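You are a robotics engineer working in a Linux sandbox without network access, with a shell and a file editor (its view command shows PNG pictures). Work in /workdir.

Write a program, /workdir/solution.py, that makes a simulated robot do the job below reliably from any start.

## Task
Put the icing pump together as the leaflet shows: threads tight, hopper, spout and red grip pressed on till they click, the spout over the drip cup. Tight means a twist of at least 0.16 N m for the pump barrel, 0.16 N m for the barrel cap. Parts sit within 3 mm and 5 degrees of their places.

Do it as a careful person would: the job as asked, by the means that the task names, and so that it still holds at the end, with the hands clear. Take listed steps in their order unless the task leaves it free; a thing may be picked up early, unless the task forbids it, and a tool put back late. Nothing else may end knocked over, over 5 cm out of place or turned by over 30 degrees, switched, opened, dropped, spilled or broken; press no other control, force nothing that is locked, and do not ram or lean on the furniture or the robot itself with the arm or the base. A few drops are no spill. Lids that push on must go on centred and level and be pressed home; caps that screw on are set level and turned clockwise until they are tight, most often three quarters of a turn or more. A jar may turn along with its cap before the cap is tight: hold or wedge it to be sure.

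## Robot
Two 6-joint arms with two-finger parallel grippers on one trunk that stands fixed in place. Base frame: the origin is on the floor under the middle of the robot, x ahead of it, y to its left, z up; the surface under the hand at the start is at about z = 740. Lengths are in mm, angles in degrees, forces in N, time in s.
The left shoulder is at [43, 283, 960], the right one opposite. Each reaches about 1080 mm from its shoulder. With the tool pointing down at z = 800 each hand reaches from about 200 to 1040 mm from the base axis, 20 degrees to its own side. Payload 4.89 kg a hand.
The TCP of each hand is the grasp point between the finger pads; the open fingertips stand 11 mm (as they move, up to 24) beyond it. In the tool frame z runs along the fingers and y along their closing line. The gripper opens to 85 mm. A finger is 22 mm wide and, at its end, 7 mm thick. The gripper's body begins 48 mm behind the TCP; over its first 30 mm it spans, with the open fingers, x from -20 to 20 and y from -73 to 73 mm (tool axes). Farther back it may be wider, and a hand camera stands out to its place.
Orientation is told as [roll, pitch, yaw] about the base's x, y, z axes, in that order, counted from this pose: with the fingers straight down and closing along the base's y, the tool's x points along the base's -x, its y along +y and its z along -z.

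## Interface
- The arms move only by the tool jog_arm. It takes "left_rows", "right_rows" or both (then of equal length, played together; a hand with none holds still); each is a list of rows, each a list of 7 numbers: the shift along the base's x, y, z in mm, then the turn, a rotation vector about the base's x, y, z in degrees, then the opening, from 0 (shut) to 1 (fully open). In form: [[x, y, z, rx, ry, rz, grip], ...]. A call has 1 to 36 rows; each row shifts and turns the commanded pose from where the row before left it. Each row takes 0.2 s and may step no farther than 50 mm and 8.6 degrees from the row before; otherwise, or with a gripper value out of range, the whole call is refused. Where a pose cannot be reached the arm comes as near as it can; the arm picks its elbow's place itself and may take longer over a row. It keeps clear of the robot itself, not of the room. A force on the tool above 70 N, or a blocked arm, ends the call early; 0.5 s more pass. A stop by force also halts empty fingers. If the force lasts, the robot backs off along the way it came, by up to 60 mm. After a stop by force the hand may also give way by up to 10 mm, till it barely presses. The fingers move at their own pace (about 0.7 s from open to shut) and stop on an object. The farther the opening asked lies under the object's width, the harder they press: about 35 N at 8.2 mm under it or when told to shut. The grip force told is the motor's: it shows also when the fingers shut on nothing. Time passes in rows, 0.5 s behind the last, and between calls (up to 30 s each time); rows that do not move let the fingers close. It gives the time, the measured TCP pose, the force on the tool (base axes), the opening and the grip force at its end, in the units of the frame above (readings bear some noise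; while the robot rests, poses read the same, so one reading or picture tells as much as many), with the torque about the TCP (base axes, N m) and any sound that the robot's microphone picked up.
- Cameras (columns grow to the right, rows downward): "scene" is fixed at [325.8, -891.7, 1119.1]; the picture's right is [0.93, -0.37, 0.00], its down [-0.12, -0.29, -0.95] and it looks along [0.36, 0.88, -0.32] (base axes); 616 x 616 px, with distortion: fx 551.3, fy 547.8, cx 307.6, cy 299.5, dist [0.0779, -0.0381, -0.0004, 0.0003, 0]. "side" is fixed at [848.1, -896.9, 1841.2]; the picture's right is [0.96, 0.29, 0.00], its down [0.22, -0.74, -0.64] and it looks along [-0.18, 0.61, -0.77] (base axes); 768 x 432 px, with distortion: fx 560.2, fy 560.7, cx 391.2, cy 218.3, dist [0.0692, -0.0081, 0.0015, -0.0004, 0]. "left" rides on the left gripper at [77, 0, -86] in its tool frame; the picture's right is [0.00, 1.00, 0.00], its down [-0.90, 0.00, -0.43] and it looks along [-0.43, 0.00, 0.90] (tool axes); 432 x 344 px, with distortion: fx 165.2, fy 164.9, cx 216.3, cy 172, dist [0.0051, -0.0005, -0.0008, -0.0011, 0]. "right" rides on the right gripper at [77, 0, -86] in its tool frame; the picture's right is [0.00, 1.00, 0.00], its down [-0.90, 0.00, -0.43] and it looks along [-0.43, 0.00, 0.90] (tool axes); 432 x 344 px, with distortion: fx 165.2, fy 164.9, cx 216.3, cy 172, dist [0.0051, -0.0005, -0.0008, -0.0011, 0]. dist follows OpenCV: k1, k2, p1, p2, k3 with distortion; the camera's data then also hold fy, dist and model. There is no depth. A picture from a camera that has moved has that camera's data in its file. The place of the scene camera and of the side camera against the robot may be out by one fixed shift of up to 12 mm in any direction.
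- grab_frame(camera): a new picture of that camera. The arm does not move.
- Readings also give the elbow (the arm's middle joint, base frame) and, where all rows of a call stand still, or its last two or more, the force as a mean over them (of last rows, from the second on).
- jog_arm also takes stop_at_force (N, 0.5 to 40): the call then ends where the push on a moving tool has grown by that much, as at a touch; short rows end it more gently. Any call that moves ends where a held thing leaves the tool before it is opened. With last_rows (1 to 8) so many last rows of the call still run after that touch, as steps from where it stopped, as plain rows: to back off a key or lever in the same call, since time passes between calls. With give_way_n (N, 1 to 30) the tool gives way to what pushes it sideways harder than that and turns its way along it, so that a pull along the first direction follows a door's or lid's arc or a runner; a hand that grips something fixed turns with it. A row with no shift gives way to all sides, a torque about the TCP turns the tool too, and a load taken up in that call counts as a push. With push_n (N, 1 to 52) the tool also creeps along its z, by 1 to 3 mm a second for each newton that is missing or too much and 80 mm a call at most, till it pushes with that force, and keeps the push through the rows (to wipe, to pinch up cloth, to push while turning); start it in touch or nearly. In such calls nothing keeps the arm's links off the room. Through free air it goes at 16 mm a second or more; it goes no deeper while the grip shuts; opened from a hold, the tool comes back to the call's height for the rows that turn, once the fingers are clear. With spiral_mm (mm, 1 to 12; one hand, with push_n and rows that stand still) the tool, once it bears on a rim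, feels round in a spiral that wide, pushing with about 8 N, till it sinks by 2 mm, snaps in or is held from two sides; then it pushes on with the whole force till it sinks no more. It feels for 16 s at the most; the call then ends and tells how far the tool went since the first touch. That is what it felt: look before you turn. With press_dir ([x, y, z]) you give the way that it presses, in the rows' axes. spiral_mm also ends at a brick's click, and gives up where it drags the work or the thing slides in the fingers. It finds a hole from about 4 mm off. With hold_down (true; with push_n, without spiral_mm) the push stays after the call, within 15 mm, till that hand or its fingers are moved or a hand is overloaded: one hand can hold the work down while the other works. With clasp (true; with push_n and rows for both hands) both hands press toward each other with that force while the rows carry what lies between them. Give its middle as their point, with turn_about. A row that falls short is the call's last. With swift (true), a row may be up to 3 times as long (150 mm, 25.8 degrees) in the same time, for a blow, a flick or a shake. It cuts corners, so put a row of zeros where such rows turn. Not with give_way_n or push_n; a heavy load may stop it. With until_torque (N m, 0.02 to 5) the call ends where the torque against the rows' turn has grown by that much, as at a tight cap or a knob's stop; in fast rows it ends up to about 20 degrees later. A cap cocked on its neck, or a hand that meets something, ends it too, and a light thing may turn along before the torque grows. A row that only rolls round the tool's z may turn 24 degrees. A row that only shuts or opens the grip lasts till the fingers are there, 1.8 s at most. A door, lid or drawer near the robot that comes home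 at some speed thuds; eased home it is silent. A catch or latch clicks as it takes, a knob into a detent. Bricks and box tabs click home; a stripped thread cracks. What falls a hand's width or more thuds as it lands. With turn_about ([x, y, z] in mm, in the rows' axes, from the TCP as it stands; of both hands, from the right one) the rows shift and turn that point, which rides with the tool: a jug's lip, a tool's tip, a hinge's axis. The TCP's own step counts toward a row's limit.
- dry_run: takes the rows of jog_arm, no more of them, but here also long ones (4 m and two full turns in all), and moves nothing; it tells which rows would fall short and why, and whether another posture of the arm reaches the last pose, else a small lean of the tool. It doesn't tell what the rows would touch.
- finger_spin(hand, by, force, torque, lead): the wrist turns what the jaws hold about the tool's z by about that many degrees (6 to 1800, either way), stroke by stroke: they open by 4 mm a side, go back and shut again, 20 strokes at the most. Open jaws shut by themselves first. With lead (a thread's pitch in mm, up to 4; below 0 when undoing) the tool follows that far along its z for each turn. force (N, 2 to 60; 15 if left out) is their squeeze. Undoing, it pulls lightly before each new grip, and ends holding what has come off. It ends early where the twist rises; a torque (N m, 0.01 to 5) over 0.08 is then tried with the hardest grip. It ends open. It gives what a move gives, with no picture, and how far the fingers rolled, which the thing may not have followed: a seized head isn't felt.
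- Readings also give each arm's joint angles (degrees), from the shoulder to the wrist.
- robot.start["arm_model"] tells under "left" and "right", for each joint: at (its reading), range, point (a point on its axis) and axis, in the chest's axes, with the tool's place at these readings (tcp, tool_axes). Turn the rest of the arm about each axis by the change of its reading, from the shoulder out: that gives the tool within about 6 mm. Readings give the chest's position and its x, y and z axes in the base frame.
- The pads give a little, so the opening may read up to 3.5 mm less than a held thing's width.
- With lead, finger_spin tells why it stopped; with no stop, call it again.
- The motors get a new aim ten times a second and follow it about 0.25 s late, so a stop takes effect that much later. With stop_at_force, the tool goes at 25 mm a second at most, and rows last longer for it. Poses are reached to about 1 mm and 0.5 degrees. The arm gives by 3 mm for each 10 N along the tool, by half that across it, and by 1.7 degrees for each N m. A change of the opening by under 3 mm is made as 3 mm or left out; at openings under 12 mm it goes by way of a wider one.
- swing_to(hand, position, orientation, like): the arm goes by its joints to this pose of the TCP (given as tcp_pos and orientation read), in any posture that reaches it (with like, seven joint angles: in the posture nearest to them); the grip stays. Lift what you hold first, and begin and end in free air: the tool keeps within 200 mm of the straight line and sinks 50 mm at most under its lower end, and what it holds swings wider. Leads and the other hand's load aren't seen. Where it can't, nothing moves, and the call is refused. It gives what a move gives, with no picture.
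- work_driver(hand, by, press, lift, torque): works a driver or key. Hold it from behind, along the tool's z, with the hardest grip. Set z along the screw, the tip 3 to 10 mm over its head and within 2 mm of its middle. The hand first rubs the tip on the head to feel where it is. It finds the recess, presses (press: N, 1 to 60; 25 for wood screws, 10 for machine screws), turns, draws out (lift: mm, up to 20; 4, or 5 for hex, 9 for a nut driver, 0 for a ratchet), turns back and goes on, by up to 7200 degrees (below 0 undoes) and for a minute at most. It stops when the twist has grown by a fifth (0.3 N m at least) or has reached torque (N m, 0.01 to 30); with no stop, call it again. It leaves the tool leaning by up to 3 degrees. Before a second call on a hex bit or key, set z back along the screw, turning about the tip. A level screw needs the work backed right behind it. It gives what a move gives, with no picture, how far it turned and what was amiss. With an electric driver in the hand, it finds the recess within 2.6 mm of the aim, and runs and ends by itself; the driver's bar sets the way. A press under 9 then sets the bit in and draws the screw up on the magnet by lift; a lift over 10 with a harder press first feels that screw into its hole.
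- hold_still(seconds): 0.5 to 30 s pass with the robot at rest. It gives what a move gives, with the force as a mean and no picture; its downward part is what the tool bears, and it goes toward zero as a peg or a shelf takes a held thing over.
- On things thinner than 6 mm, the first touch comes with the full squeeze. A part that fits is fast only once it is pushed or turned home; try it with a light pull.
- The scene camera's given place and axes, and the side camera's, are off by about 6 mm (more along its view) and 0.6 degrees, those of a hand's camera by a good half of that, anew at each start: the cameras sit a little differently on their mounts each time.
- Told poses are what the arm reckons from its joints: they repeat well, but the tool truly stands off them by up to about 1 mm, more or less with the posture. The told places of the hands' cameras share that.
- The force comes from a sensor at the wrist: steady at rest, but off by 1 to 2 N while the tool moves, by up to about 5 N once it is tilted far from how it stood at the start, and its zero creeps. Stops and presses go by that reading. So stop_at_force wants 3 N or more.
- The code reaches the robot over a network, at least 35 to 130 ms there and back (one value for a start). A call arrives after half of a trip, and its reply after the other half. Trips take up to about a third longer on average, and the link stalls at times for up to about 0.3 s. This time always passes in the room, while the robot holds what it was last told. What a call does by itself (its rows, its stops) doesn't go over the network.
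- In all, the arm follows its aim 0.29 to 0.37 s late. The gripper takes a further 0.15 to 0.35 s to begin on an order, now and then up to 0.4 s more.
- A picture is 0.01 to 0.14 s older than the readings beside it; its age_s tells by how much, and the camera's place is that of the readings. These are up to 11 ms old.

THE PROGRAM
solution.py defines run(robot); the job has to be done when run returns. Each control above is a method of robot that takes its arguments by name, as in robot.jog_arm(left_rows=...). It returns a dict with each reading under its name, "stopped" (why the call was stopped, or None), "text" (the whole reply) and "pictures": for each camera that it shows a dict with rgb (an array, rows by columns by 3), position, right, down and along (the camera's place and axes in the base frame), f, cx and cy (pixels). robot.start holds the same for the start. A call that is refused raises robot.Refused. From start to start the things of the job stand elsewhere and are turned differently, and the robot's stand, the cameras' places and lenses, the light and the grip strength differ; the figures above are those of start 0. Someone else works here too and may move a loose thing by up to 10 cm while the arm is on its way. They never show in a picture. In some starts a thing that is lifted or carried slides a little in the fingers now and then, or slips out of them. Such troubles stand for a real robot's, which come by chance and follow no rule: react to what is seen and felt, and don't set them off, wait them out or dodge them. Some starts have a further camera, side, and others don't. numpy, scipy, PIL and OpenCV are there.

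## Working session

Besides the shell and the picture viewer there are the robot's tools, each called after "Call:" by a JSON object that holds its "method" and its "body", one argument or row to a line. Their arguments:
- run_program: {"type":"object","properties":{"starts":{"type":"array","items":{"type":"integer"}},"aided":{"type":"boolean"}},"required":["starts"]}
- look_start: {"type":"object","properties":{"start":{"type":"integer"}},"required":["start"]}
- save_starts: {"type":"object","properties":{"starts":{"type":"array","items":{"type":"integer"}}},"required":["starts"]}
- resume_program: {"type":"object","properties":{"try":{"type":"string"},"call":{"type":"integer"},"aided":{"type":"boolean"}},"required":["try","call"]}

Start 0 reads:
time_s: 0.0
left_tcp_pos: [578.9, 222.4, 1062.9]
left_orientation: [0.0, 0.0, 0.1]
left_force: [0.0, 0.0, 0.0]
left_ft_torque: [0.0, 0.0, 0.0]
left_width: 85.1
left_grip_force: 0.1
left_joint angles: [6.9, 7.4, 0.0, 93.9, 101.3, 90.0, 6.9]
left_elbow: [113.2, 407.0, 1380.9]
right_tcp_pos: [599.8, -375.2, 1033.7]
right_orientation: [-0.1, 0.0, 0.1]
right_force: [0.0, 0.0, 0.0]
right_ft_torque: [0.0, 0.0, 0.0]
right_width: 85.1
right_grip_force: 0.0
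right_joint angles: [-9.5, 6.4, 0.0, 99.4, 105.9, 90.1, -9.6]
right_elbow: [107.9, -421.1, 1381.9]
chest position: [0.1, 0.0, 959.9]
chest axes: [[1.0, 0.0004, 0.0], [-0.0004, 1.0, 0.0], [0.0, 0.0, 1.0]]
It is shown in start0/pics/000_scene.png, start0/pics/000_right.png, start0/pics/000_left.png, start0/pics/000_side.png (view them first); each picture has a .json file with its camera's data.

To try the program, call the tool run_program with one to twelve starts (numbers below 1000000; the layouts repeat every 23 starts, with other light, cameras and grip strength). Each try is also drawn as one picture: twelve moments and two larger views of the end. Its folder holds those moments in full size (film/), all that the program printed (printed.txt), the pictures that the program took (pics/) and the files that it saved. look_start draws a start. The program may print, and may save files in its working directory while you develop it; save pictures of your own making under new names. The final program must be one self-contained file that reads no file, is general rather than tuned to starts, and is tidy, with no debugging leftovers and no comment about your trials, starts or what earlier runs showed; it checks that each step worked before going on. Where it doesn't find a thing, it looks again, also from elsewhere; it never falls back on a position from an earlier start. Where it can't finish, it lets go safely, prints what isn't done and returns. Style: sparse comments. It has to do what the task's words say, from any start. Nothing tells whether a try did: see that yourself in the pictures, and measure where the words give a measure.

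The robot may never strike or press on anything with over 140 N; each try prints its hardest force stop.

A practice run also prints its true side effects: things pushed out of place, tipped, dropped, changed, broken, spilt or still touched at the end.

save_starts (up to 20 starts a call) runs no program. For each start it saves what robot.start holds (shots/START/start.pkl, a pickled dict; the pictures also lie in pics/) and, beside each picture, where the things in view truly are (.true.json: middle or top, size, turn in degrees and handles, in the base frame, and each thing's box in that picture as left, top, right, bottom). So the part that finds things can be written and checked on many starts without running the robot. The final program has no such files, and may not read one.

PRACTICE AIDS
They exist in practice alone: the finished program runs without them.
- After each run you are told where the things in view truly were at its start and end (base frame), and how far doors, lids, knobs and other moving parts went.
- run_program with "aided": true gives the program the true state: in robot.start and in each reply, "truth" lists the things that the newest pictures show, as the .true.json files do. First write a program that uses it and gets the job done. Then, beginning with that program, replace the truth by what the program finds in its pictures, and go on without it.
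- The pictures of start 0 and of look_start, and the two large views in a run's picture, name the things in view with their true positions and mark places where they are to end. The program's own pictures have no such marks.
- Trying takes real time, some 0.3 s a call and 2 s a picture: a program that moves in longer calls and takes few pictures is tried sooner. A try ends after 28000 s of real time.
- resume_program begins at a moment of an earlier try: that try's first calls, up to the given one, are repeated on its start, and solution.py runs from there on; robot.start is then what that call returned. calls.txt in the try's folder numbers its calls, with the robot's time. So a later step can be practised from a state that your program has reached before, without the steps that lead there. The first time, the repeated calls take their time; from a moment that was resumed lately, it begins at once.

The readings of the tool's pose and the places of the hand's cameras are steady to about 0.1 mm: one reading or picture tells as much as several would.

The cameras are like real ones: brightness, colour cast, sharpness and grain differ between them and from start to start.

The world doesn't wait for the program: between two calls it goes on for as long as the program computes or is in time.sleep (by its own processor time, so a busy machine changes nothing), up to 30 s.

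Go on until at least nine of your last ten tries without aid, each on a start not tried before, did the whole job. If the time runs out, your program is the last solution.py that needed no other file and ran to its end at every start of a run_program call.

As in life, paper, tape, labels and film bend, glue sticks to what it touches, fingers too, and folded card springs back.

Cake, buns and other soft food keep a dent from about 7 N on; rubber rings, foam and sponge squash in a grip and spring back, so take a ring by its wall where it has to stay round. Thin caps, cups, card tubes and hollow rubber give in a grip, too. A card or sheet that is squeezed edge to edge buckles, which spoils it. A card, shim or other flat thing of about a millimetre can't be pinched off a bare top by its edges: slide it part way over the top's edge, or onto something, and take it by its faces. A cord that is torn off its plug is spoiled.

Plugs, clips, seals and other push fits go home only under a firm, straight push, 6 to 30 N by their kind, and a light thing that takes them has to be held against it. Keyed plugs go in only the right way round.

```bash
cd /workdir; ls -laR . | head -50; cat start0/pics/*.json; nproc; free -g; python3 -c "import cv2, scipy, numpy, sys; print(cv2.__version__, scipy.__version__, numpy.__version__, sys.version)"
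```

```text
.:
total 16
drwxr-xr-x  4 agent agent 4096 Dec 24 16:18 .
drwxr-xr-x 22 root  root  4096 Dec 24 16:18 ..
drwxr-xr-x  2 agent agent 4096 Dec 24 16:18 pics
drwxr-xr-x  3 agent agent 4096 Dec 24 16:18 start0

./pics:
total 8
drwxr-xr-x 2 agent agent 4096 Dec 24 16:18 .
drwxr-xr-x 4 agent agent 4096 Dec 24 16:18 ..

./start0:
total 12
drwxr-xr-x 3 agent agent 4096 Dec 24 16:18 .
drwxr-xr-x 4 agent agent 4096 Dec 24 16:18 ..
drwxr-xr-x 2 agent agent 4096 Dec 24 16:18 pics

./start0/pics:
total 1408
drwxr-xr-x 2 agent agent   4096 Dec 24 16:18 .
drwxr-xr-x 3 agent agent   4096 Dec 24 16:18 ..
-rw-r--r-- 1 agent agent    274 Jan  1  1970 000_left.json
-rw-r--r-- 1 agent agent 224158 Jan  1  1970 000_left.png
-rw-r--r-- 1 agent agent    276 Jan  1  1970 000_right.json
-rw-r--r-- 1 agent agent 231015 Jan  1  1970 000_right.png
-rw-r--r-- 1 agent agent    276 Jan  1  1970 000_scene.json
-rw-r--r-- 1 agent agent 522916 Jan  1  1970 000_scene.png
-rw-r--r-- 1 agent agent    274 Jan  1  1970 000_side.json
-rw-r--r-- 1 agent agent 433489 Jan  1  1970 000_side.png
{"position": [501.8, 222.2, 1148.5], "right": [-0.0007, 1.0, -0.0014], "down": [0.9025, 0.0012, 0.4308], "along": [0.4308, -0.001, -0.9025], "f": 165.2, "cx": 216.3, "cy": 172.0, "fy": 164.9, "dist": [0.0051, -0.0005, -0.0008, -0.0011, 0], "model": "radial", "age_s": 0.118}{"position": [523.2, -374.5, 1119.1], "right": [-0.0009, 1.0, -0.0031], "down": [0.9022, 0.0022, 0.4312], "along": [0.4313, -0.0023, -0.9022], "f": 165.2, "cx": 216.3, "cy": 172.0, "fy": 164.9, "dist": [0.0051, -0.0005, -0.0008, -0.0011, 0], "model": "radial", "age_s": 0.127}{"position": [325.8, -891.7, 1119.1], "right": [0.9273, -0.3744, 0.0], "down": [-0.1184, -0.2933, -0.9486], "along": [0.3552, 0.8796, -0.3163], "f": 551.3, "cx": 307.6, "cy":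 299.5, "fy": 547.8, "dist": [0.0779, -0.0381, -0.0004, 0.0003, 0], "model": "radial", "age_s": 0.119}{"position": [848.1, -896.9, 1841.2], "right": [0.9578, 0.2874, 0.0], "down": [0.2217, -0.739, -0.6362], "along": [-0.1828, 0.6094, -0.7715], "f": 560.2, "cx": 391.2, "cy": 218.3, "fy": 560.7, "dist": [0.0692, -0.0081, 0.0015, -0.0004, 0], "model": "radial", "age_s": 0.134}2
               total        used        free      shared  buff/cache   available
Mem:               3           0           3           0           0           3
Swap:              0           0           0
4.12.0 1.16.1 2.3.5 3.13.15 (main, Aug  5 2026, 12:25:43) [GCC 15.3.0]
```

View /workdir/start0/pics/000_scene.png

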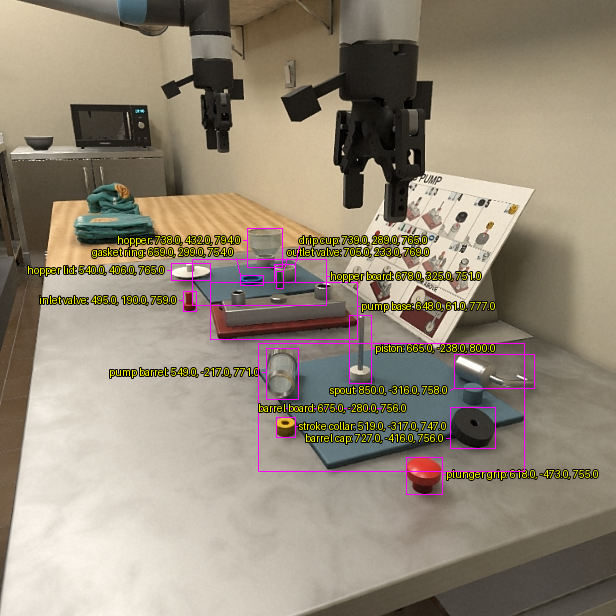

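View /workdir/start0/pics/000_side.png

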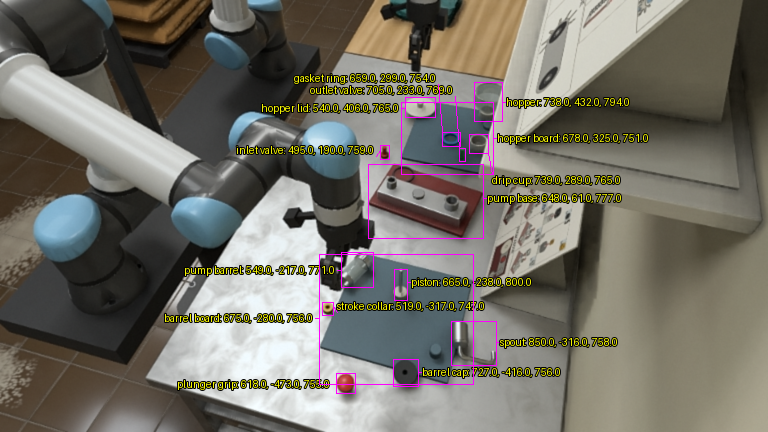

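View /workdir/start0/pics/000_left.png

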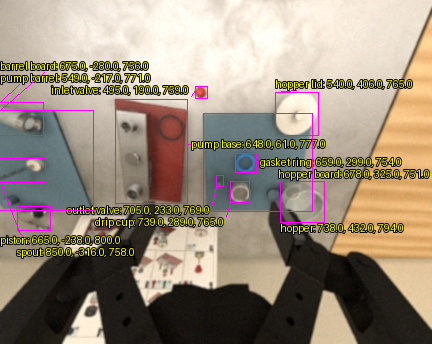

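View /workdir/start0/pics/000_right.png

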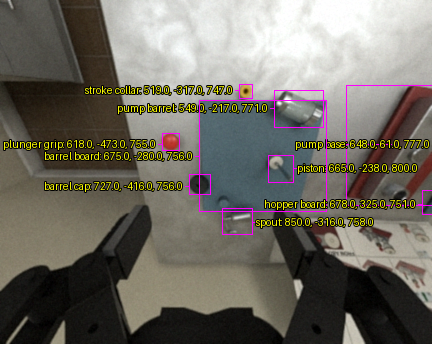

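Call:
{"method": "save_starts", "body": {
  "starts": [0,1,2,3,4,5,6,7,8,9,10,11,12,13,14,15,16,17,18,19]
}}

```text
shots/0: start.pkl, pics/000_scene.true.json, pics/000_right.true.json, pics/000_left.true.json, pics/000_side.true.json
shots/1: start.pkl, pics/000_scene.true.json, pics/000_right.true.json, pics/000_left.true.json, pics/000_side.true.json
shots/2: start.pkl, pics/000_scene.true.json, pics/000_right.true.json, pics/000_left.true.json, pics/000_side.true.json
shots/3: start.pkl, pics/000_scene.true.json, pics/000_right.true.json, pics/000_left.true.json, pics/000_side.true.json
shots/4: start.pkl, pics/000_scene.true.json, pics/000_right.true.json, pics/000_left.true.json, pics/000_side.true.json
shots/5: start.pkl, pics/000_scene.true.json, pics/000_right.true.json, pics/000_left.true.json, pics/000_side.true.json
shots/6: start.pkl, pics/000_scene.true.json, pics/000_right.true.json, pics/000_left.true.json, pics/000_side.true.json
shots/7: start.pkl, pics/000_scene.true.json, pics/000_right.true.json, pics/000_left.true.json, pics/000_side.true.json
shots/8: start.pkl, pics/000_scene.true.json, pics/000_right.true.json, pics/000_left.true.json, pics/000_side.true.json
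shots/9: start.pkl, pics/000_scene.true.json, pics/000_right.true.json, pics/000_left.true.json, pics/000_side.true.json
shots/10: start.pkl, pics/000_scene.true.json, pics/000_right.true.json, pics/000_left.true.json, pics/000_side.true.json
shots/11: start.pkl, pics/000_scene.true.json, pics/000_right.true.json, pics/000_left.true.json, pics/000_side.true.json
shots/12: start.pkl, pics/000_scene.true.json, pics/000_right.true.json, pics/000_left.true.json, pics/000_side.true.json
shots/13: start.pkl, pics/000_scene.true.json, pics/000_right.true.json, pics/000_left.true.json, pics/000_side.true.json
shots/14: start.pkl, pics/000_scene.true.json, pics/000_right.true.json, pics/000_left.true.json, pics/000_side.true.json
shots/15: start.pkl, pics/000_scene.true.json, pics/000_right.true.json, pics/000_left.true.json, pics/000_side.true.json
shots/16: start.pkl, pics/000_scene.true.json, pics/000_right.true.json, pics/000_left.true.json, pics/000_side.true.json
shots/17: start.pkl, pics/000_scene.true.json, pics/000_right.true.json, pics/000_left.true.json, pics/000_side.true.json
shots/18: start.pkl, pics/000_scene.true.json, pics/000_right.true.json, pics/000_left.true.json, pics/000_side.true.json
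shots/19: start.pkl, pics/000_scene.true.json, pics/000_right.true.json, pics/000_left.true.json, pics/000_side.true.json
```

Call:
{"method": "save_starts", "body": {
  "starts": [20,21,22]
}}

```text
shots/20: start.pkl, pics/000_scene.true.json, pics/000_right.true.json, pics/000_left.true.json, pics/000_side.true.json
shots/21: start.pkl, pics/000_scene.true.json, pics/000_right.true.json, pics/000_left.true.json, pics/000_side.true.json
shots/22: start.pkl, pics/000_scene.true.json, pics/000_right.true.json, pics/000_left.true.json, pics/000_side.true.json
```

```bash
cd /workdir; ls shots/0 shots/0/pics; cat shots/0/pics/000_scene.true.json; echo; python3 -c "
import pickle
s=pickle.load(open('shots/0/start.pkl','rb'))
for k,v in s.items():
    if k=='pictures':
        for c,p in v.items(): print(c,{a:(b if a!='rgb' else b.shape) for a,b in p.items()})
    else: print(k,':',v)
"
```

```text
shots/0:
pics
start.pkl

shots/0/pics:
000_left.json
000_left.png
000_left.true.json
000_right.json
000_right.png
000_right.true.json
000_scene.json
000_scene.png
000_scene.true.json
000_side.json
000_side.png
000_side.true.json
{"time_s": 0.0, "things": [{"name": "pump base", "centre": [648.0, 61.0, 777.0], "size": [260.0, 160.0, 74.0], "yaw": 172.0, "tilt": 0, "foot_top_z": [740.0, 814.0], "box": [210, 282, 357, 339]}, {"name": "inlet valve", "centre": [495.0, 190.0, 759.0], "size": [24.0, 24.0, 38.0], "yaw": 120.0, "tilt": 0, "foot_top_z": [740.0, 778.0], "box": [183, 291, 196, 311]}, {"name": "outlet valve", "centre": [705.0, 233.0, 769.0], "size": [16.0, 16.0, 38.0], "yaw": -131.0, "tilt": 0, "foot_top_z": [750.0, 788.0], "box": [276, 271, 283, 288]}, {"name": "gasket ring", "centre": [659.0, 299.0, 754.0], "size": [52.0, 52.0, 9.0], "yaw": -21.0, "tilt": 0, "foot_top_z":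 [750.0, 759.0], "box": [240, 275, 263, 285]}, {"name": "hopper lid", "centre": [540.0, 406.0, 765.0], "size": [92.0, 92.0, 30.0], "yaw": 24.0, "tilt": 0, "foot_top_z": [750.0, 780.0], "box": [171, 263, 210, 280]}, {"name": "drip cup", "centre": [739.0, 289.0, 765.0], "size": [49.0, 49.0, 30.0], "yaw": 168.0, "tilt": 0, "foot_top_z": [750.0, 780.0], "box": [274, 264, 295, 282]}, {"name": "piston", "centre": [665.0, -238.0, 800.0], "size": [30.0, 30.0, 100.0], "yaw": 37.0, "tilt": 0, "foot_top_z": [750.0, 850.0], "box": [349, 315, 371, 383]}, {"name": "stroke collar", "centre": [519.0, -317.0, 747.0], "size": [24.0, 24.0, 14.0], "yaw": -147.0, "tilt": 0, "foot_top_z": [740.0, 754.0], "box": [276, 417, 295, 437]}, {"name": "hopper", "centre": [738.0, 432.0, 794.0], "size": [88.0, 88.0, 88.0], "yaw": -167.0, "tilt": 0, "foot_top_z": [750.0, 838.0], "box": [247, 228, 282, 267]}, {"name": "pump barrel", "centre": [549.0, -217.0, 771.0], "size": [45.0, 45.0, 75.0], "yaw": -31.0, "tilt": 92, "foot_top_z": [742.0, 800.0], "box": [266, 348, 298, 399]}, {"name": "barrel cap", "centre": [727.0, -416.0, 756.0], "size": [50.0, 50.0, 16.0], "yaw": 110.0, "tilt": 21, "foot_top_z": [737.0, 775.0], "box": [450, 407, 495, 448]}, {"name": "plunger grip", "centre": [618.0, -473.0, 755.0], "size": [36.0, 36.0, 30.0], "yaw": -81.0, "tilt": 0, "foot_top_z": [740.0, 770.0], "box": [406, 457, 442, 494]}, {"name": "spout", "centre": [850.0, -316.0, 758.0], "size": [36.0, 101.0, 79.0], "yaw": 11.0, "tilt": 90, "foot_top_z": [726.0, 790.0], "box": [454, 354, 534, 388]}, {"name": "barrel board", "centre": [675.0, -280.0, 756.0], "size": [260.0, 280.0, 32.0], "yaw": -90.0, "tilt": 0, "foot_top_z": [740.0, 772.0], "box": [258, 343, 524, 471]}, {"name": "hopper board", "centre": [678.0, 325.0, 751.0],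 "size": [260.0, 280.0, 22.0], "yaw": -89.0, "tilt": 0, "foot_top_z": [740.0, 762.0], "box": [192, 259, 326, 305]}]}
stopped : None
text : time_s: 0.0
left_tcp_pos: [578.9, 222.4, 1062.9]
left_orientation: [0.0, 0.0, 0.1]
left_force: [0.0, 0.0, 0.0]
left_ft_torque: [0.0, 0.0, 0.0]
left_width: 85.1
left_grip_force: 0.1
left_joint angles: [6.9, 7.4, 0.0, 93.9, 101.3, 90.0, 6.9]
left_elbow: [113.2, 407.0, 1380.9]
right_tcp_pos: [599.8, -375.2, 1033.7]
right_orientation: [-0.1, 0.0, 0.1]
right_force: [0.0, 0.0, 0.0]
right_ft_torque: [0.0, 0.0, 0.0]
right_width: 85.1
right_grip_force: 0.0
right_joint angles: [-9.5, 6.4, 0.0, 99.4, 105.9, 90.1, -9.6]
right_elbow: [107.9, -421.1, 1381.9]
chest position: [0.1, 0.0, 959.9]
chest axes: [[1.0, 0.0004, 0.0], [-0.0004, 1.0, 0.0], [0.0, 0.0, 1.0]]
time_s : 0.0
left_tcp_pos : [578.9, 222.4, 1062.9]
left_orientation : [0.0, 0.0, 0.1]
left_force : [0.0, 0.0, 0.0]
left_ft_torque : [0.0, 0.0, 0.0]
left_width : 85.1
left_grip_force : 0.1
left_joint angles : [6.9, 7.4, 0.0, 93.9, 101.3, 90.0, 6.9]
left_elbow : [113.2, 407.0, 1380.9]
right_tcp_pos : [599.8, -375.2, 1033.7]
right_orientation : [-0.1, 0.0, 0.1]
right_force : [0.0, 0.0, 0.0]
right_ft_torque : [0.0, 0.0, 0.0]
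right_width : 85.1
right_grip_force : 0.0
right_joint angles : [-9.5, 6.4, 0.0, 99.4, 105.9, 90.1, -9.6]
right_elbow : [107.9, -421.1, 1381.9]
chest position : [0.1, 0.0, 959.9]
chest axes : [[1.0, 0.0004, 0.0], [-0.0004, 1.0, 0.0], [0.0, 0.0, 1.0]]
scene {'position': array([ 325.8, -891.7, 1119.1]), 'right': array([ 0.9273, -0.3744,  0.    ]), 'down': array([-0.1184, -0.2933, -0.9486]), 'along': array([ 0.3552,  0.8796, -0.3163]), 'f': 551.3, 'cx': 307.6, 'cy': 299.5, 'fy': 547.8, 'dist': array([ 0.0779, -0.0381, -0.0004,  0.0003,  0.    ]), 'model': 'radial', 'age_s': 0.119, 'rgb': (616, 616, 3)}
right {'position': array([ 523.2, -374.5, 1119.1]), 'right': array([-9.0e-04,  1.0e+00, -3.1e-03]), 'down': array([0.9022, 0.0022, 0.4312]), 'along': array([ 0.4313, -0.0023, -0.9022]), 'f': 165.2, 'cx': 216.3, 'cy': 172.0, 'fy': 164.9, 'dist': array([ 0.0051, -0.0005, -0.0008, -0.0011,  0.    ]), 'model': 'radial', 'age_s': 0.127, 'rgb': (344, 432, 3)}
left {'position': array([ 501.8,  222.2, 1148.5]), 'right': array([-7.0e-04,  1.0e+00, -1.4e-03]), 'down': array([0.9025, 0.0012, 0.4308]), 'along': array([ 0.4308, -0.001 , -0.9025]), 'f': 165.2, 'cx': 216.3, 'cy': 172.0, 'fy': 164.9, 'dist': array([ 0.0051, -0.0005, -0.0008, -0.0011,  0.    ]), 'model': 'radial', 'age_s': 0.118, 'rgb': (344, 432, 3)}
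side {'position': array([ 848.1, -896.9, 1841.2]), 'right': array([0.9578, 0.2874, 0.    ]), 'down': array([ 0.2217, -0.739 , -0.6362]), 'along': array([-0.1828,  0.6094, -0.7715]), 'f': 560.2, 'cx': 391.2, 'cy': 218.3, 'fy': 560.7, 'dist': array([ 0.0692, -0.0081,  0.0015, -0.0004,  0.    ]), 'model': 'radial', 'age_s': 0.134, 'rgb': (432, 768, 3)}
arm_model : {'left': {'at': [6.9, 7.38, 0.0, 93.88, 101.26, 89.97, 6.94], 'range': [[-170.0, 170.0], [-95.0, 112.0], [0.0, 0.0], [2.0, 164.0], [-66.0, 273.0], [-170.0, 170.0], [-175.0, 175.0]], 'point': [[60.0, 420.0, 0.0], [43.4, 283.0, 0.0], [43.4, 283.0, 0.0], [113.4, 406.5, 421.5], [495.0, 360.3, 344.9], [479.8, 234.2, 344.9], [579.0, 222.2, 244.9]], 'axis': [[0.0, 0.0, -1.0], [0.1201, 0.9928, 0.0], [0.0, 0.0, 0.0], [0.1201, 0.9928, 0.0], [-0.1201, -0.9928, 0.0], [0.9928, -0.1201, -0.0002], [0.0002, 0.0005, 1.0]], 'slides': [False, False, False, False, False, False, False], 'tcp': [579.0, 222.1, 102.8], 'tool_axes': [[-1.0, -0.0007, 0.0002], [-0.0007, 1.0, -0.0005], [-0.0002, -0.0005, -1.0]]}, 'right': {'at': [-9.55, 6.4, 0.0, 99.41, 105.88, 90.14, -9.6], 'range': [[-170.0, 170.0], [-95.0, 112.0], [0.0, 0.0], [2.0, 164.0], [-66.0, 273.0], [-170.0, 170.0], [-175.0, 175.0]], 'point': [[60.0, -420.0, 0.0], [82.9, -283.9, 0.0], [82.9, -283.9, 0.0], [107.9, -421.0, 422.3], [479.8, -483.5, 315.5], [500.9, -358.3, 315.5], [599.6, -375.1, 215.6]], 'axis': [[0.0, 0.0, 1.0], [0.1659, 0.9861, 0.0], [0.0, 0.0, 0.0], [0.1659, 0.9861, 0.0], [-0.1659, -0.9861, 0.0], [-0.9861, 0.1659, -0.0011], [0.0007, -0.0025, -1.0]], 'slides': [False, False, False, False, False, False, False], 'tcp': [599.7, -375.5, 73.6], 'tool_axes': [[-1.0, -0.0009, -0.0007], [-0.0009, 1.0, -0.0025], [0.0007, -0.0025, -1.0]]}}
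```

```bash
cd /workdir; mkdir -p tmp; python3 -c "
import json,glob
for s in range(23):
    d={}
    for f in glob.glob(f'shots/{s}/pics/*.true.json'):
        for t in json.load(open(f))['things']: d[t['name']]=t
    print('--',s)
    for n in sorted(d):
        t=d[n]; print('  %-14s'%n,t['centre'],t['size'],t['yaw'],t['tilt'],t['foot_top_z'], {k:v for k,v in t.items() if k not in('name','centre','size','yaw','tilt','foot_top_z','box')} or '')
" > tmp/truth.txt; head -120 tmp/truth.txt
python3 -c "
from PIL import Image
im=Image.open('shots/0/pics/000_scene.png').crop((350,160,550,360)).resize((1200,1200),Image.BICUBIC); im.save('tmp/a.png')
W=Image.new('RGB',(616*3,616*2))
for i in range(6): W.paste(Image.open(f'shots/{i}/pics/000_scene.png'),(616*(i%3),616*(i//3)))
W.save('tmp/b.png')
"
```

```text
-- 0
  barrel board   [675.0, -280.0, 756.0] [260.0, 280.0, 32.0] -90.0 0 [740.0, 772.0] 
  barrel cap     [727.0, -416.0, 756.0] [50.0, 50.0, 16.0] 110.0 21 [737.0, 775.0] 
  drip cup       [739.0, 289.0, 765.0] [49.0, 49.0, 30.0] 168.0 0 [750.0, 780.0] 
  gasket ring    [659.0, 299.0, 754.0] [52.0, 52.0, 9.0] -21.0 0 [750.0, 759.0] 
  hopper         [738.0, 432.0, 794.0] [88.0, 88.0, 88.0] -167.0 0 [750.0, 838.0] 
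  hopper board   [678.0, 325.0, 751.0] [260.0, 280.0, 22.0] -89.0 0 [740.0, 762.0] 
  hopper lid     [540.0, 406.0, 765.0] [92.0, 92.0, 30.0] 24.0 0 [750.0, 780.0] 
  inlet valve    [495.0, 190.0, 759.0] [24.0, 24.0, 38.0] 120.0 0 [740.0, 778.0] 
  outlet valve   [705.0, 233.0, 769.0] [16.0, 16.0, 38.0] -131.0 0 [750.0, 788.0] 
  piston         [665.0, -238.0, 800.0] [30.0, 30.0, 100.0] 37.0 0 [750.0, 850.0] 
  plunger grip   [618.0, -473.0, 755.0] [36.0, 36.0, 30.0] -81.0 0 [740.0, 770.0] 
  pump barrel    [549.0, -217.0, 771.0] [45.0, 45.0, 75.0] -31.0 92 [742.0, 800.0] 
  pump base      [648.0, 61.0, 777.0] [260.0, 160.0, 74.0] 172.0 0 [740.0, 814.0] 
  spout          [850.0, -316.0, 758.0] [36.0, 101.0, 79.0] 11.0 90 [726.0, 790.0] 
  stroke collar  [519.0, -317.0, 747.0] [24.0, 24.0, 14.0] -147.0 0 [740.0, 754.0] 
-- 1
  barrel board   [725.0, -330.0, 756.0] [260.0, 280.0, 32.0] -90.0 0 [740.0, 772.0] 
  barrel cap     [646.0, -193.0, 756.0] [50.0, 50.0, 16.0] 80.0 20 [739.0, 773.0] 
  drip cup       [762.0, 166.0, 765.0] [49.0, 49.0, 30.0] -13.0 0 [750.0, 780.0] 
  gasket ring    [676.0, 262.0, 754.0] [52.0, 52.0, 9.0] 26.0 0 [750.0, 759.0] 
  hopper         [757.0, 416.0, 794.0] [88.0, 88.0, 88.0] -47.0 0 [750.0, 838.0] 
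  hopper board   [730.0, 293.0, 751.0] [260.0, 280.0, 22.0] -89.0 0 [740.0, 762.0] 
  hopper lid     [569.0, 311.0, 761.0] [92.0, 92.0, 30.0] 8.0 10 [737.0, 786.0] 
  inlet valve    [638.0, 172.0, 769.0] [24.0, 24.0, 38.0] 166.0 0 [750.0, 788.0] 
  outlet valve   [807.0, 273.0, 769.0] [16.0, 16.0, 38.0] 98.0 0 [750.0, 788.0] 
  piston         [802.0, -268.0, 800.0] [30.0, 30.0, 100.0] 35.0 0 [750.0, 850.0] 
  plunger grip   [936.0, -281.0, 755.0] [36.0, 36.0, 30.0] 75.0 0 [740.0, 770.0] 
  pump barrel    [723.0, -493.0, 762.0] [45.0, 45.0, 75.0] -114.0 92 [733.0, 790.0] 
  pump base      [694.0, -16.0, 777.0] [260.0, 160.0, 74.0] -92.0 0 [740.0, 814.0] 
  spout          [889.0, -426.0, 757.0] [36.0, 101.0, 79.0] 147.0 90 [737.0, 777.0] 
  stroke collar  [565.0, -407.0, 751.0] [24.0, 24.0, 14.0] 98.0 90 [735.0, 767.0] 
-- 2
  barrel board   [726.0, -227.0, 756.0] [260.0, 280.0, 32.0] -89.0 0 [740.0, 772.0] 
  barrel cap     [828.0, -232.0, 758.0] [50.0, 50.0, 16.0] 117.0 0 [750.0, 766.0] 
  drip cup       [797.0, 311.0, 765.0] [49.0, 49.0, 30.0] -89.0 0 [750.0, 780.0] 
  gasket ring    [701.0, 370.0, 754.0] [52.0, 52.0, 9.0] -89.0 0 [750.0, 759.0] 
  hopper         [793.0, 495.0, 794.0] [88.0, 88.0, 88.0] -134.0 0 [750.0, 838.0] 
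  hopper board   [711.0, 385.0, 751.0] [260.0, 280.0, 22.0] -89.0 0 [740.0, 762.0] 
  hopper lid     [524.0, 382.0, 755.0] [92.0, 92.0, 30.0] -6.0 0 [740.0, 770.0] 
  inlet valve    [609.0, 202.0, 750.0] [24.0, 24.0, 38.0] 39.0 103 [731.0, 770.0] 
  outlet valve   [722.0, 284.0, 769.0] [16.0, 16.0, 38.0] -53.0 0 [750.0, 788.0] 
  piston         [696.0, -136.0, 800.0] [30.0, 30.0, 100.0] -167.0 0 [750.0, 850.0] 
  plunger grip   [643.0, -415.0, 755.0] [36.0, 36.0, 30.0] 41.0 0 [740.0, 770.0] 
  pump barrel    [902.0, -184.0, 761.0] [45.0, 45.0, 75.0] -97.0 92 [732.0, 790.0] 
  pump base      [662.0, 87.0, 777.0] [260.0, 160.0, 74.0] 0.0 0 [740.0, 814.0] 
  spout          [756.0, -378.0, 758.0] [36.0, 101.0, 79.0] -80.0 114 [725.0, 791.0] 
  stroke collar  [608.0, -195.0, 757.0] [24.0, 24.0, 14.0] 145.0 0 [750.0, 764.0] 
-- 3
  barrel board   [695.0, -207.0, 756.0] [260.0, 280.0, 32.0] -92.0 0 [740.0, 772.0] 
  barrel cap     [560.0, -94.0, 758.0] [50.0, 50.0, 16.0] 115.0 4 [747.0, 768.0] 
  drip cup       [797.0, 307.0, 765.0] [49.0, 49.0, 30.0] -90.0 0 [750.0, 780.0] 
  gasket ring    [708.0, 504.0, 754.0] [52.0, 52.0, 9.0] 27.0 0 [750.0, 759.0] 
  hopper         [796.0, 395.0, 794.0] [88.0, 88.0, 88.0] -8.0 0 [750.0, 838.0] 
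  hopper board   [713.0, 382.0, 751.0] [260.0, 280.0, 22.0] -90.0 0 [740.0, 762.0] 
  hopper lid     [545.0, 419.0, 761.0] [92.0, 92.0, 30.0] 113.0 9 [736.0, 785.0] 
  inlet valve    [587.0, 296.0, 769.0] [24.0, 24.0, 38.0] 27.0 0 [750.0, 788.0] 
  outlet valve   [699.0, 265.0, 769.0] [16.0, 16.0, 38.0] 81.0 0 [750.0, 788.0] 
  piston         [663.0, -268.0, 800.0] [30.0, 30.0, 100.0] 49.0 0 [750.0, 850.0] 
  plunger grip   [571.0, -392.0, 755.0] [36.0, 36.0, 30.0] -107.0 0 [740.0, 770.0] 
  pump barrel    [838.0, -190.0, 769.0] [45.0, 45.0, 75.0] 61.0 78 [736.0, 803.0] 
  pump base      [714.0, 98.0, 777.0] [260.0, 160.0, 74.0] 161.0 0 [740.0, 814.0] 
  spout          [807.0, -340.0, 755.0] [36.0, 101.0, 79.0] -18.0 104 [725.0, 786.0] 
  stroke collar  [597.0, -231.0, 757.0] [24.0, 24.0, 14.0] 0.0 0 [750.0, 764.0] 
-- 4
  barrel board   [725.0, -230.0, 756.0] [260.0, 280.0, 32.0] -90.0 0 [740.0, 772.0] 
  barrel cap     [874.0, -271.0, 756.0] [50.0, 50.0, 16.0] -110.0 19 [738.0, 773.0] 
  drip cup       [793.0, 358.0, 765.0] [49.0, 49.0, 30.0] 168.0 0 [750.0, 780.0] 
  gasket ring    [714.0, 370.0, 754.0] [52.0, 52.0, 9.0] -90.0 0 [750.0, 759.0] 
  hopper         [772.0, 492.0, 794.0] [88.0, 88.0, 88.0] -87.0 0 [750.0, 838.0] 
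  hopper board   [724.0, 385.0, 751.0] [260.0, 280.0, 22.0] -90.0 0 [740.0, 762.0] 
  hopper lid     [621.0, 422.0, 765.0] [92.0, 92.0, 30.0] -95.0 0 [750.0, 780.0] 
  inlet valve    [894.0, 460.0, 759.0] [24.0, 24.0, 38.0] -128.0 0 [740.0, 778.0] 
  outlet valve   [669.0, 500.0, 769.0] [16.0, 16.0, 38.0] 140.0 0 [750.0, 788.0] 
  piston         [719.0, -151.0, 800.0] [30.0, 30.0, 100.0] 55.0 0 [750.0, 850.0] 
  plunger grip   [905.0, -360.0, 755.0] [36.0, 36.0, 30.0] 64.0 0 [740.0, 770.0] 
  pump barrel    [843.0, -164.0, 771.0] [45.0, 45.0, 75.0] 115.0 93 [742.0, 800.0] 
  pump base      [608.0, 81.0, 777.0] [260.0, 160.0, 74.0] 119.0 0 [740.0, 814.0] 
  spout          [704.0, -380.0, 757.0] [36.0, 101.0, 79.0] 161.0 90 [737.0, 777.0] 
  stroke collar  [621.0, -207.0, 757.0] [24.0, 24.0, 14.0] -166.0 0 [750.0, 764.0] 
-- 5
  barrel board   [675.0, -280.0, 756.0] [260.0, 280.0, 32.0] -90.0 0 [740.0, 772.0] 
  barrel cap     [817.0, -395.0, 755.0] [50.0, 50.0, 16.0] -80.0 17 [737.0, 773.0] 
  drip cup       [742.0, 246.0, 765.0] [49.0, 49.0, 30.0] -4.0 0 [750.0, 780.0] 
  gasket ring    [665.0, 325.0, 754.0] [52.0, 52.0, 9.0] -90.0 0 [750.0, 759.0] 
  hopper         [750.0, 400.0, 794.0] [88.0, 88.0, 88.0] -90.0 0 [750.0, 838.0] 
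  hopper board   [675.0, 340.0, 751.0] [260.0, 280.0, 22.0] -90.0 0 [740.0, 762.0] 
  hopper lid     [555.0, 383.0, 765.0] [92.0, 92.0, 30.0] 163.0 0 [750.0, 780.0] 
  inlet valve    [584.0, 223.0, 769.0] [24.0, 24.0, 38.0] 21.0 0 [750.0, 788.0] 
  outlet valve   [681.0, 215.0, 769.0] [16.0, 16.0, 38.0] 29.0 0 [750.0, 788.0] 
  piston         [713.0, -174.0, 800.0] [30.0, 30.0, 100.0] -170.0 0 [750.0, 850.0] 
  plunger grip   [552.0, -452.0, 755.0] [36.0, 36.0, 30.0] 67.0 0 [740.0, 770.0] 
  pump barrel    [656.0, -426.0, 767.0] [45.0, 45.0, 75.0] -61.0 102 [737.0, 797.0] 
  pump base      [582.0, 46.0, 777.0] [260.0, 160.0, 74.0] 29.0 0 [740.0, 814.0] 
  spout          [824.0, -301.0, 758.0] [36.0, 101.0, 79.0] 58.0 90 [725.0, 791.0] 
  stroke collar  [537.0, -335.0, 757.0] [24.0, 24.0, 14.0] 2.0 0 [750.0, 764.0] 
-- 6
  barrel board   [717.0, -229.0, 756.0] [260.0, 280.0, 32.0] -90.0 0 [740.0, 772.0] 
  barrel cap     [891.0, -318.0, 748.0] [50.0, 50.0, 16.0] 151.0 0 [740.0, 756.0] 
  drip cup       [777.0, 349.0, 765.0] [49.0, 49.0, 30.0] -90.0 0 [750.0, 780.0] 
  gasket ring    [686.0, 364.0, 754.0] [52.0, 52.0, 9.0] -135.0 0 [750.0, 759.0] 
  hopper         [786.0, 515.0, 794.0] [88.0, 88.0, 88.0] 40.0 0 [750.0, 838.0] 
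  hopper board   [725.0, 390.0, 751.0] [260.0, 280.0, 22.0] -90.0 0 [740.0, 762.0] 
  hopper lid     [623.0, 480.0, 765.0] [92.0, 92.0, 30.0] 2.0 0 [750.0, 780.0] 
  inlet valve    [878.0, 484.0, 759.0] [24.0, 24.0, 38.0] -135.0 0 [740.0, 778.0] 
  outlet valve   [756.0, 298.0, 769.0] [16.0, 16.0, 38.0] -20.0 0 [750.0, 788.0] 
  piston         [644.0, -255.0, 800.0] [30.0, 30.0, 100.0] 154.0 0 [750.0, 850.0] 
  plunger grip   [815.0, -250.0, 765.0] [36.0, 36.0, 30.0] 130.0 0 [750.0, 780.0] 
  pump barrel    [811.0, -173.0, 772.0] [45.0, 45.0, 75.0] -78.0 92 [747.0, 796.0] 
  pump base      [613.0, 56.0, 777.0] [260.0, 160.0, 74.0] 171.0 0 [740.0, 814.0] 
  spout          [725.0, -357.0, 757.0] [36.0, 101.0, 79.0] 90.0 90 [737.0, 777.0] 
  stroke collar  [559.0, -275.0, 751.0] [24.0, 24.0, 14.0] 98.0 90 [735.0, 767.0] 
-- 7
  barrel board   [675.0, -280.0, 756.0] [260.0, 280.0, 32.0] -90.0 0 [740.0, 772.0] 
  barrel cap     [777.0, -197.0, 758.0] [50.0, 50.0, 16.0] 47.0 0 [750.0, 766.0] 
  drip cup       [758.0, 298.0, 765.0] [49.0, 49.0, 30.0] -174.0 0 [750.0, 780.0] 
  gasket ring    [670.0, 316.0, 754.0] [52.0, 52.0, 9.0] -91.0 0 [750.0, 759.0] 
  hopper         [687.0, 445.0, 794.0] [88.0, 88.0, 88.0] -41.0 0 [750.0, 838.0] 
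  hopper board   [680.0, 330.0, 751.0] [260.0, 280.0, 22.0] -91.0 0 [740.0, 762.0] 
  hopper lid     [529.0, 361.0, 763.0] [92.0, 92.0, 30.0] -121.0 13 [734.0, 791.0] 
```

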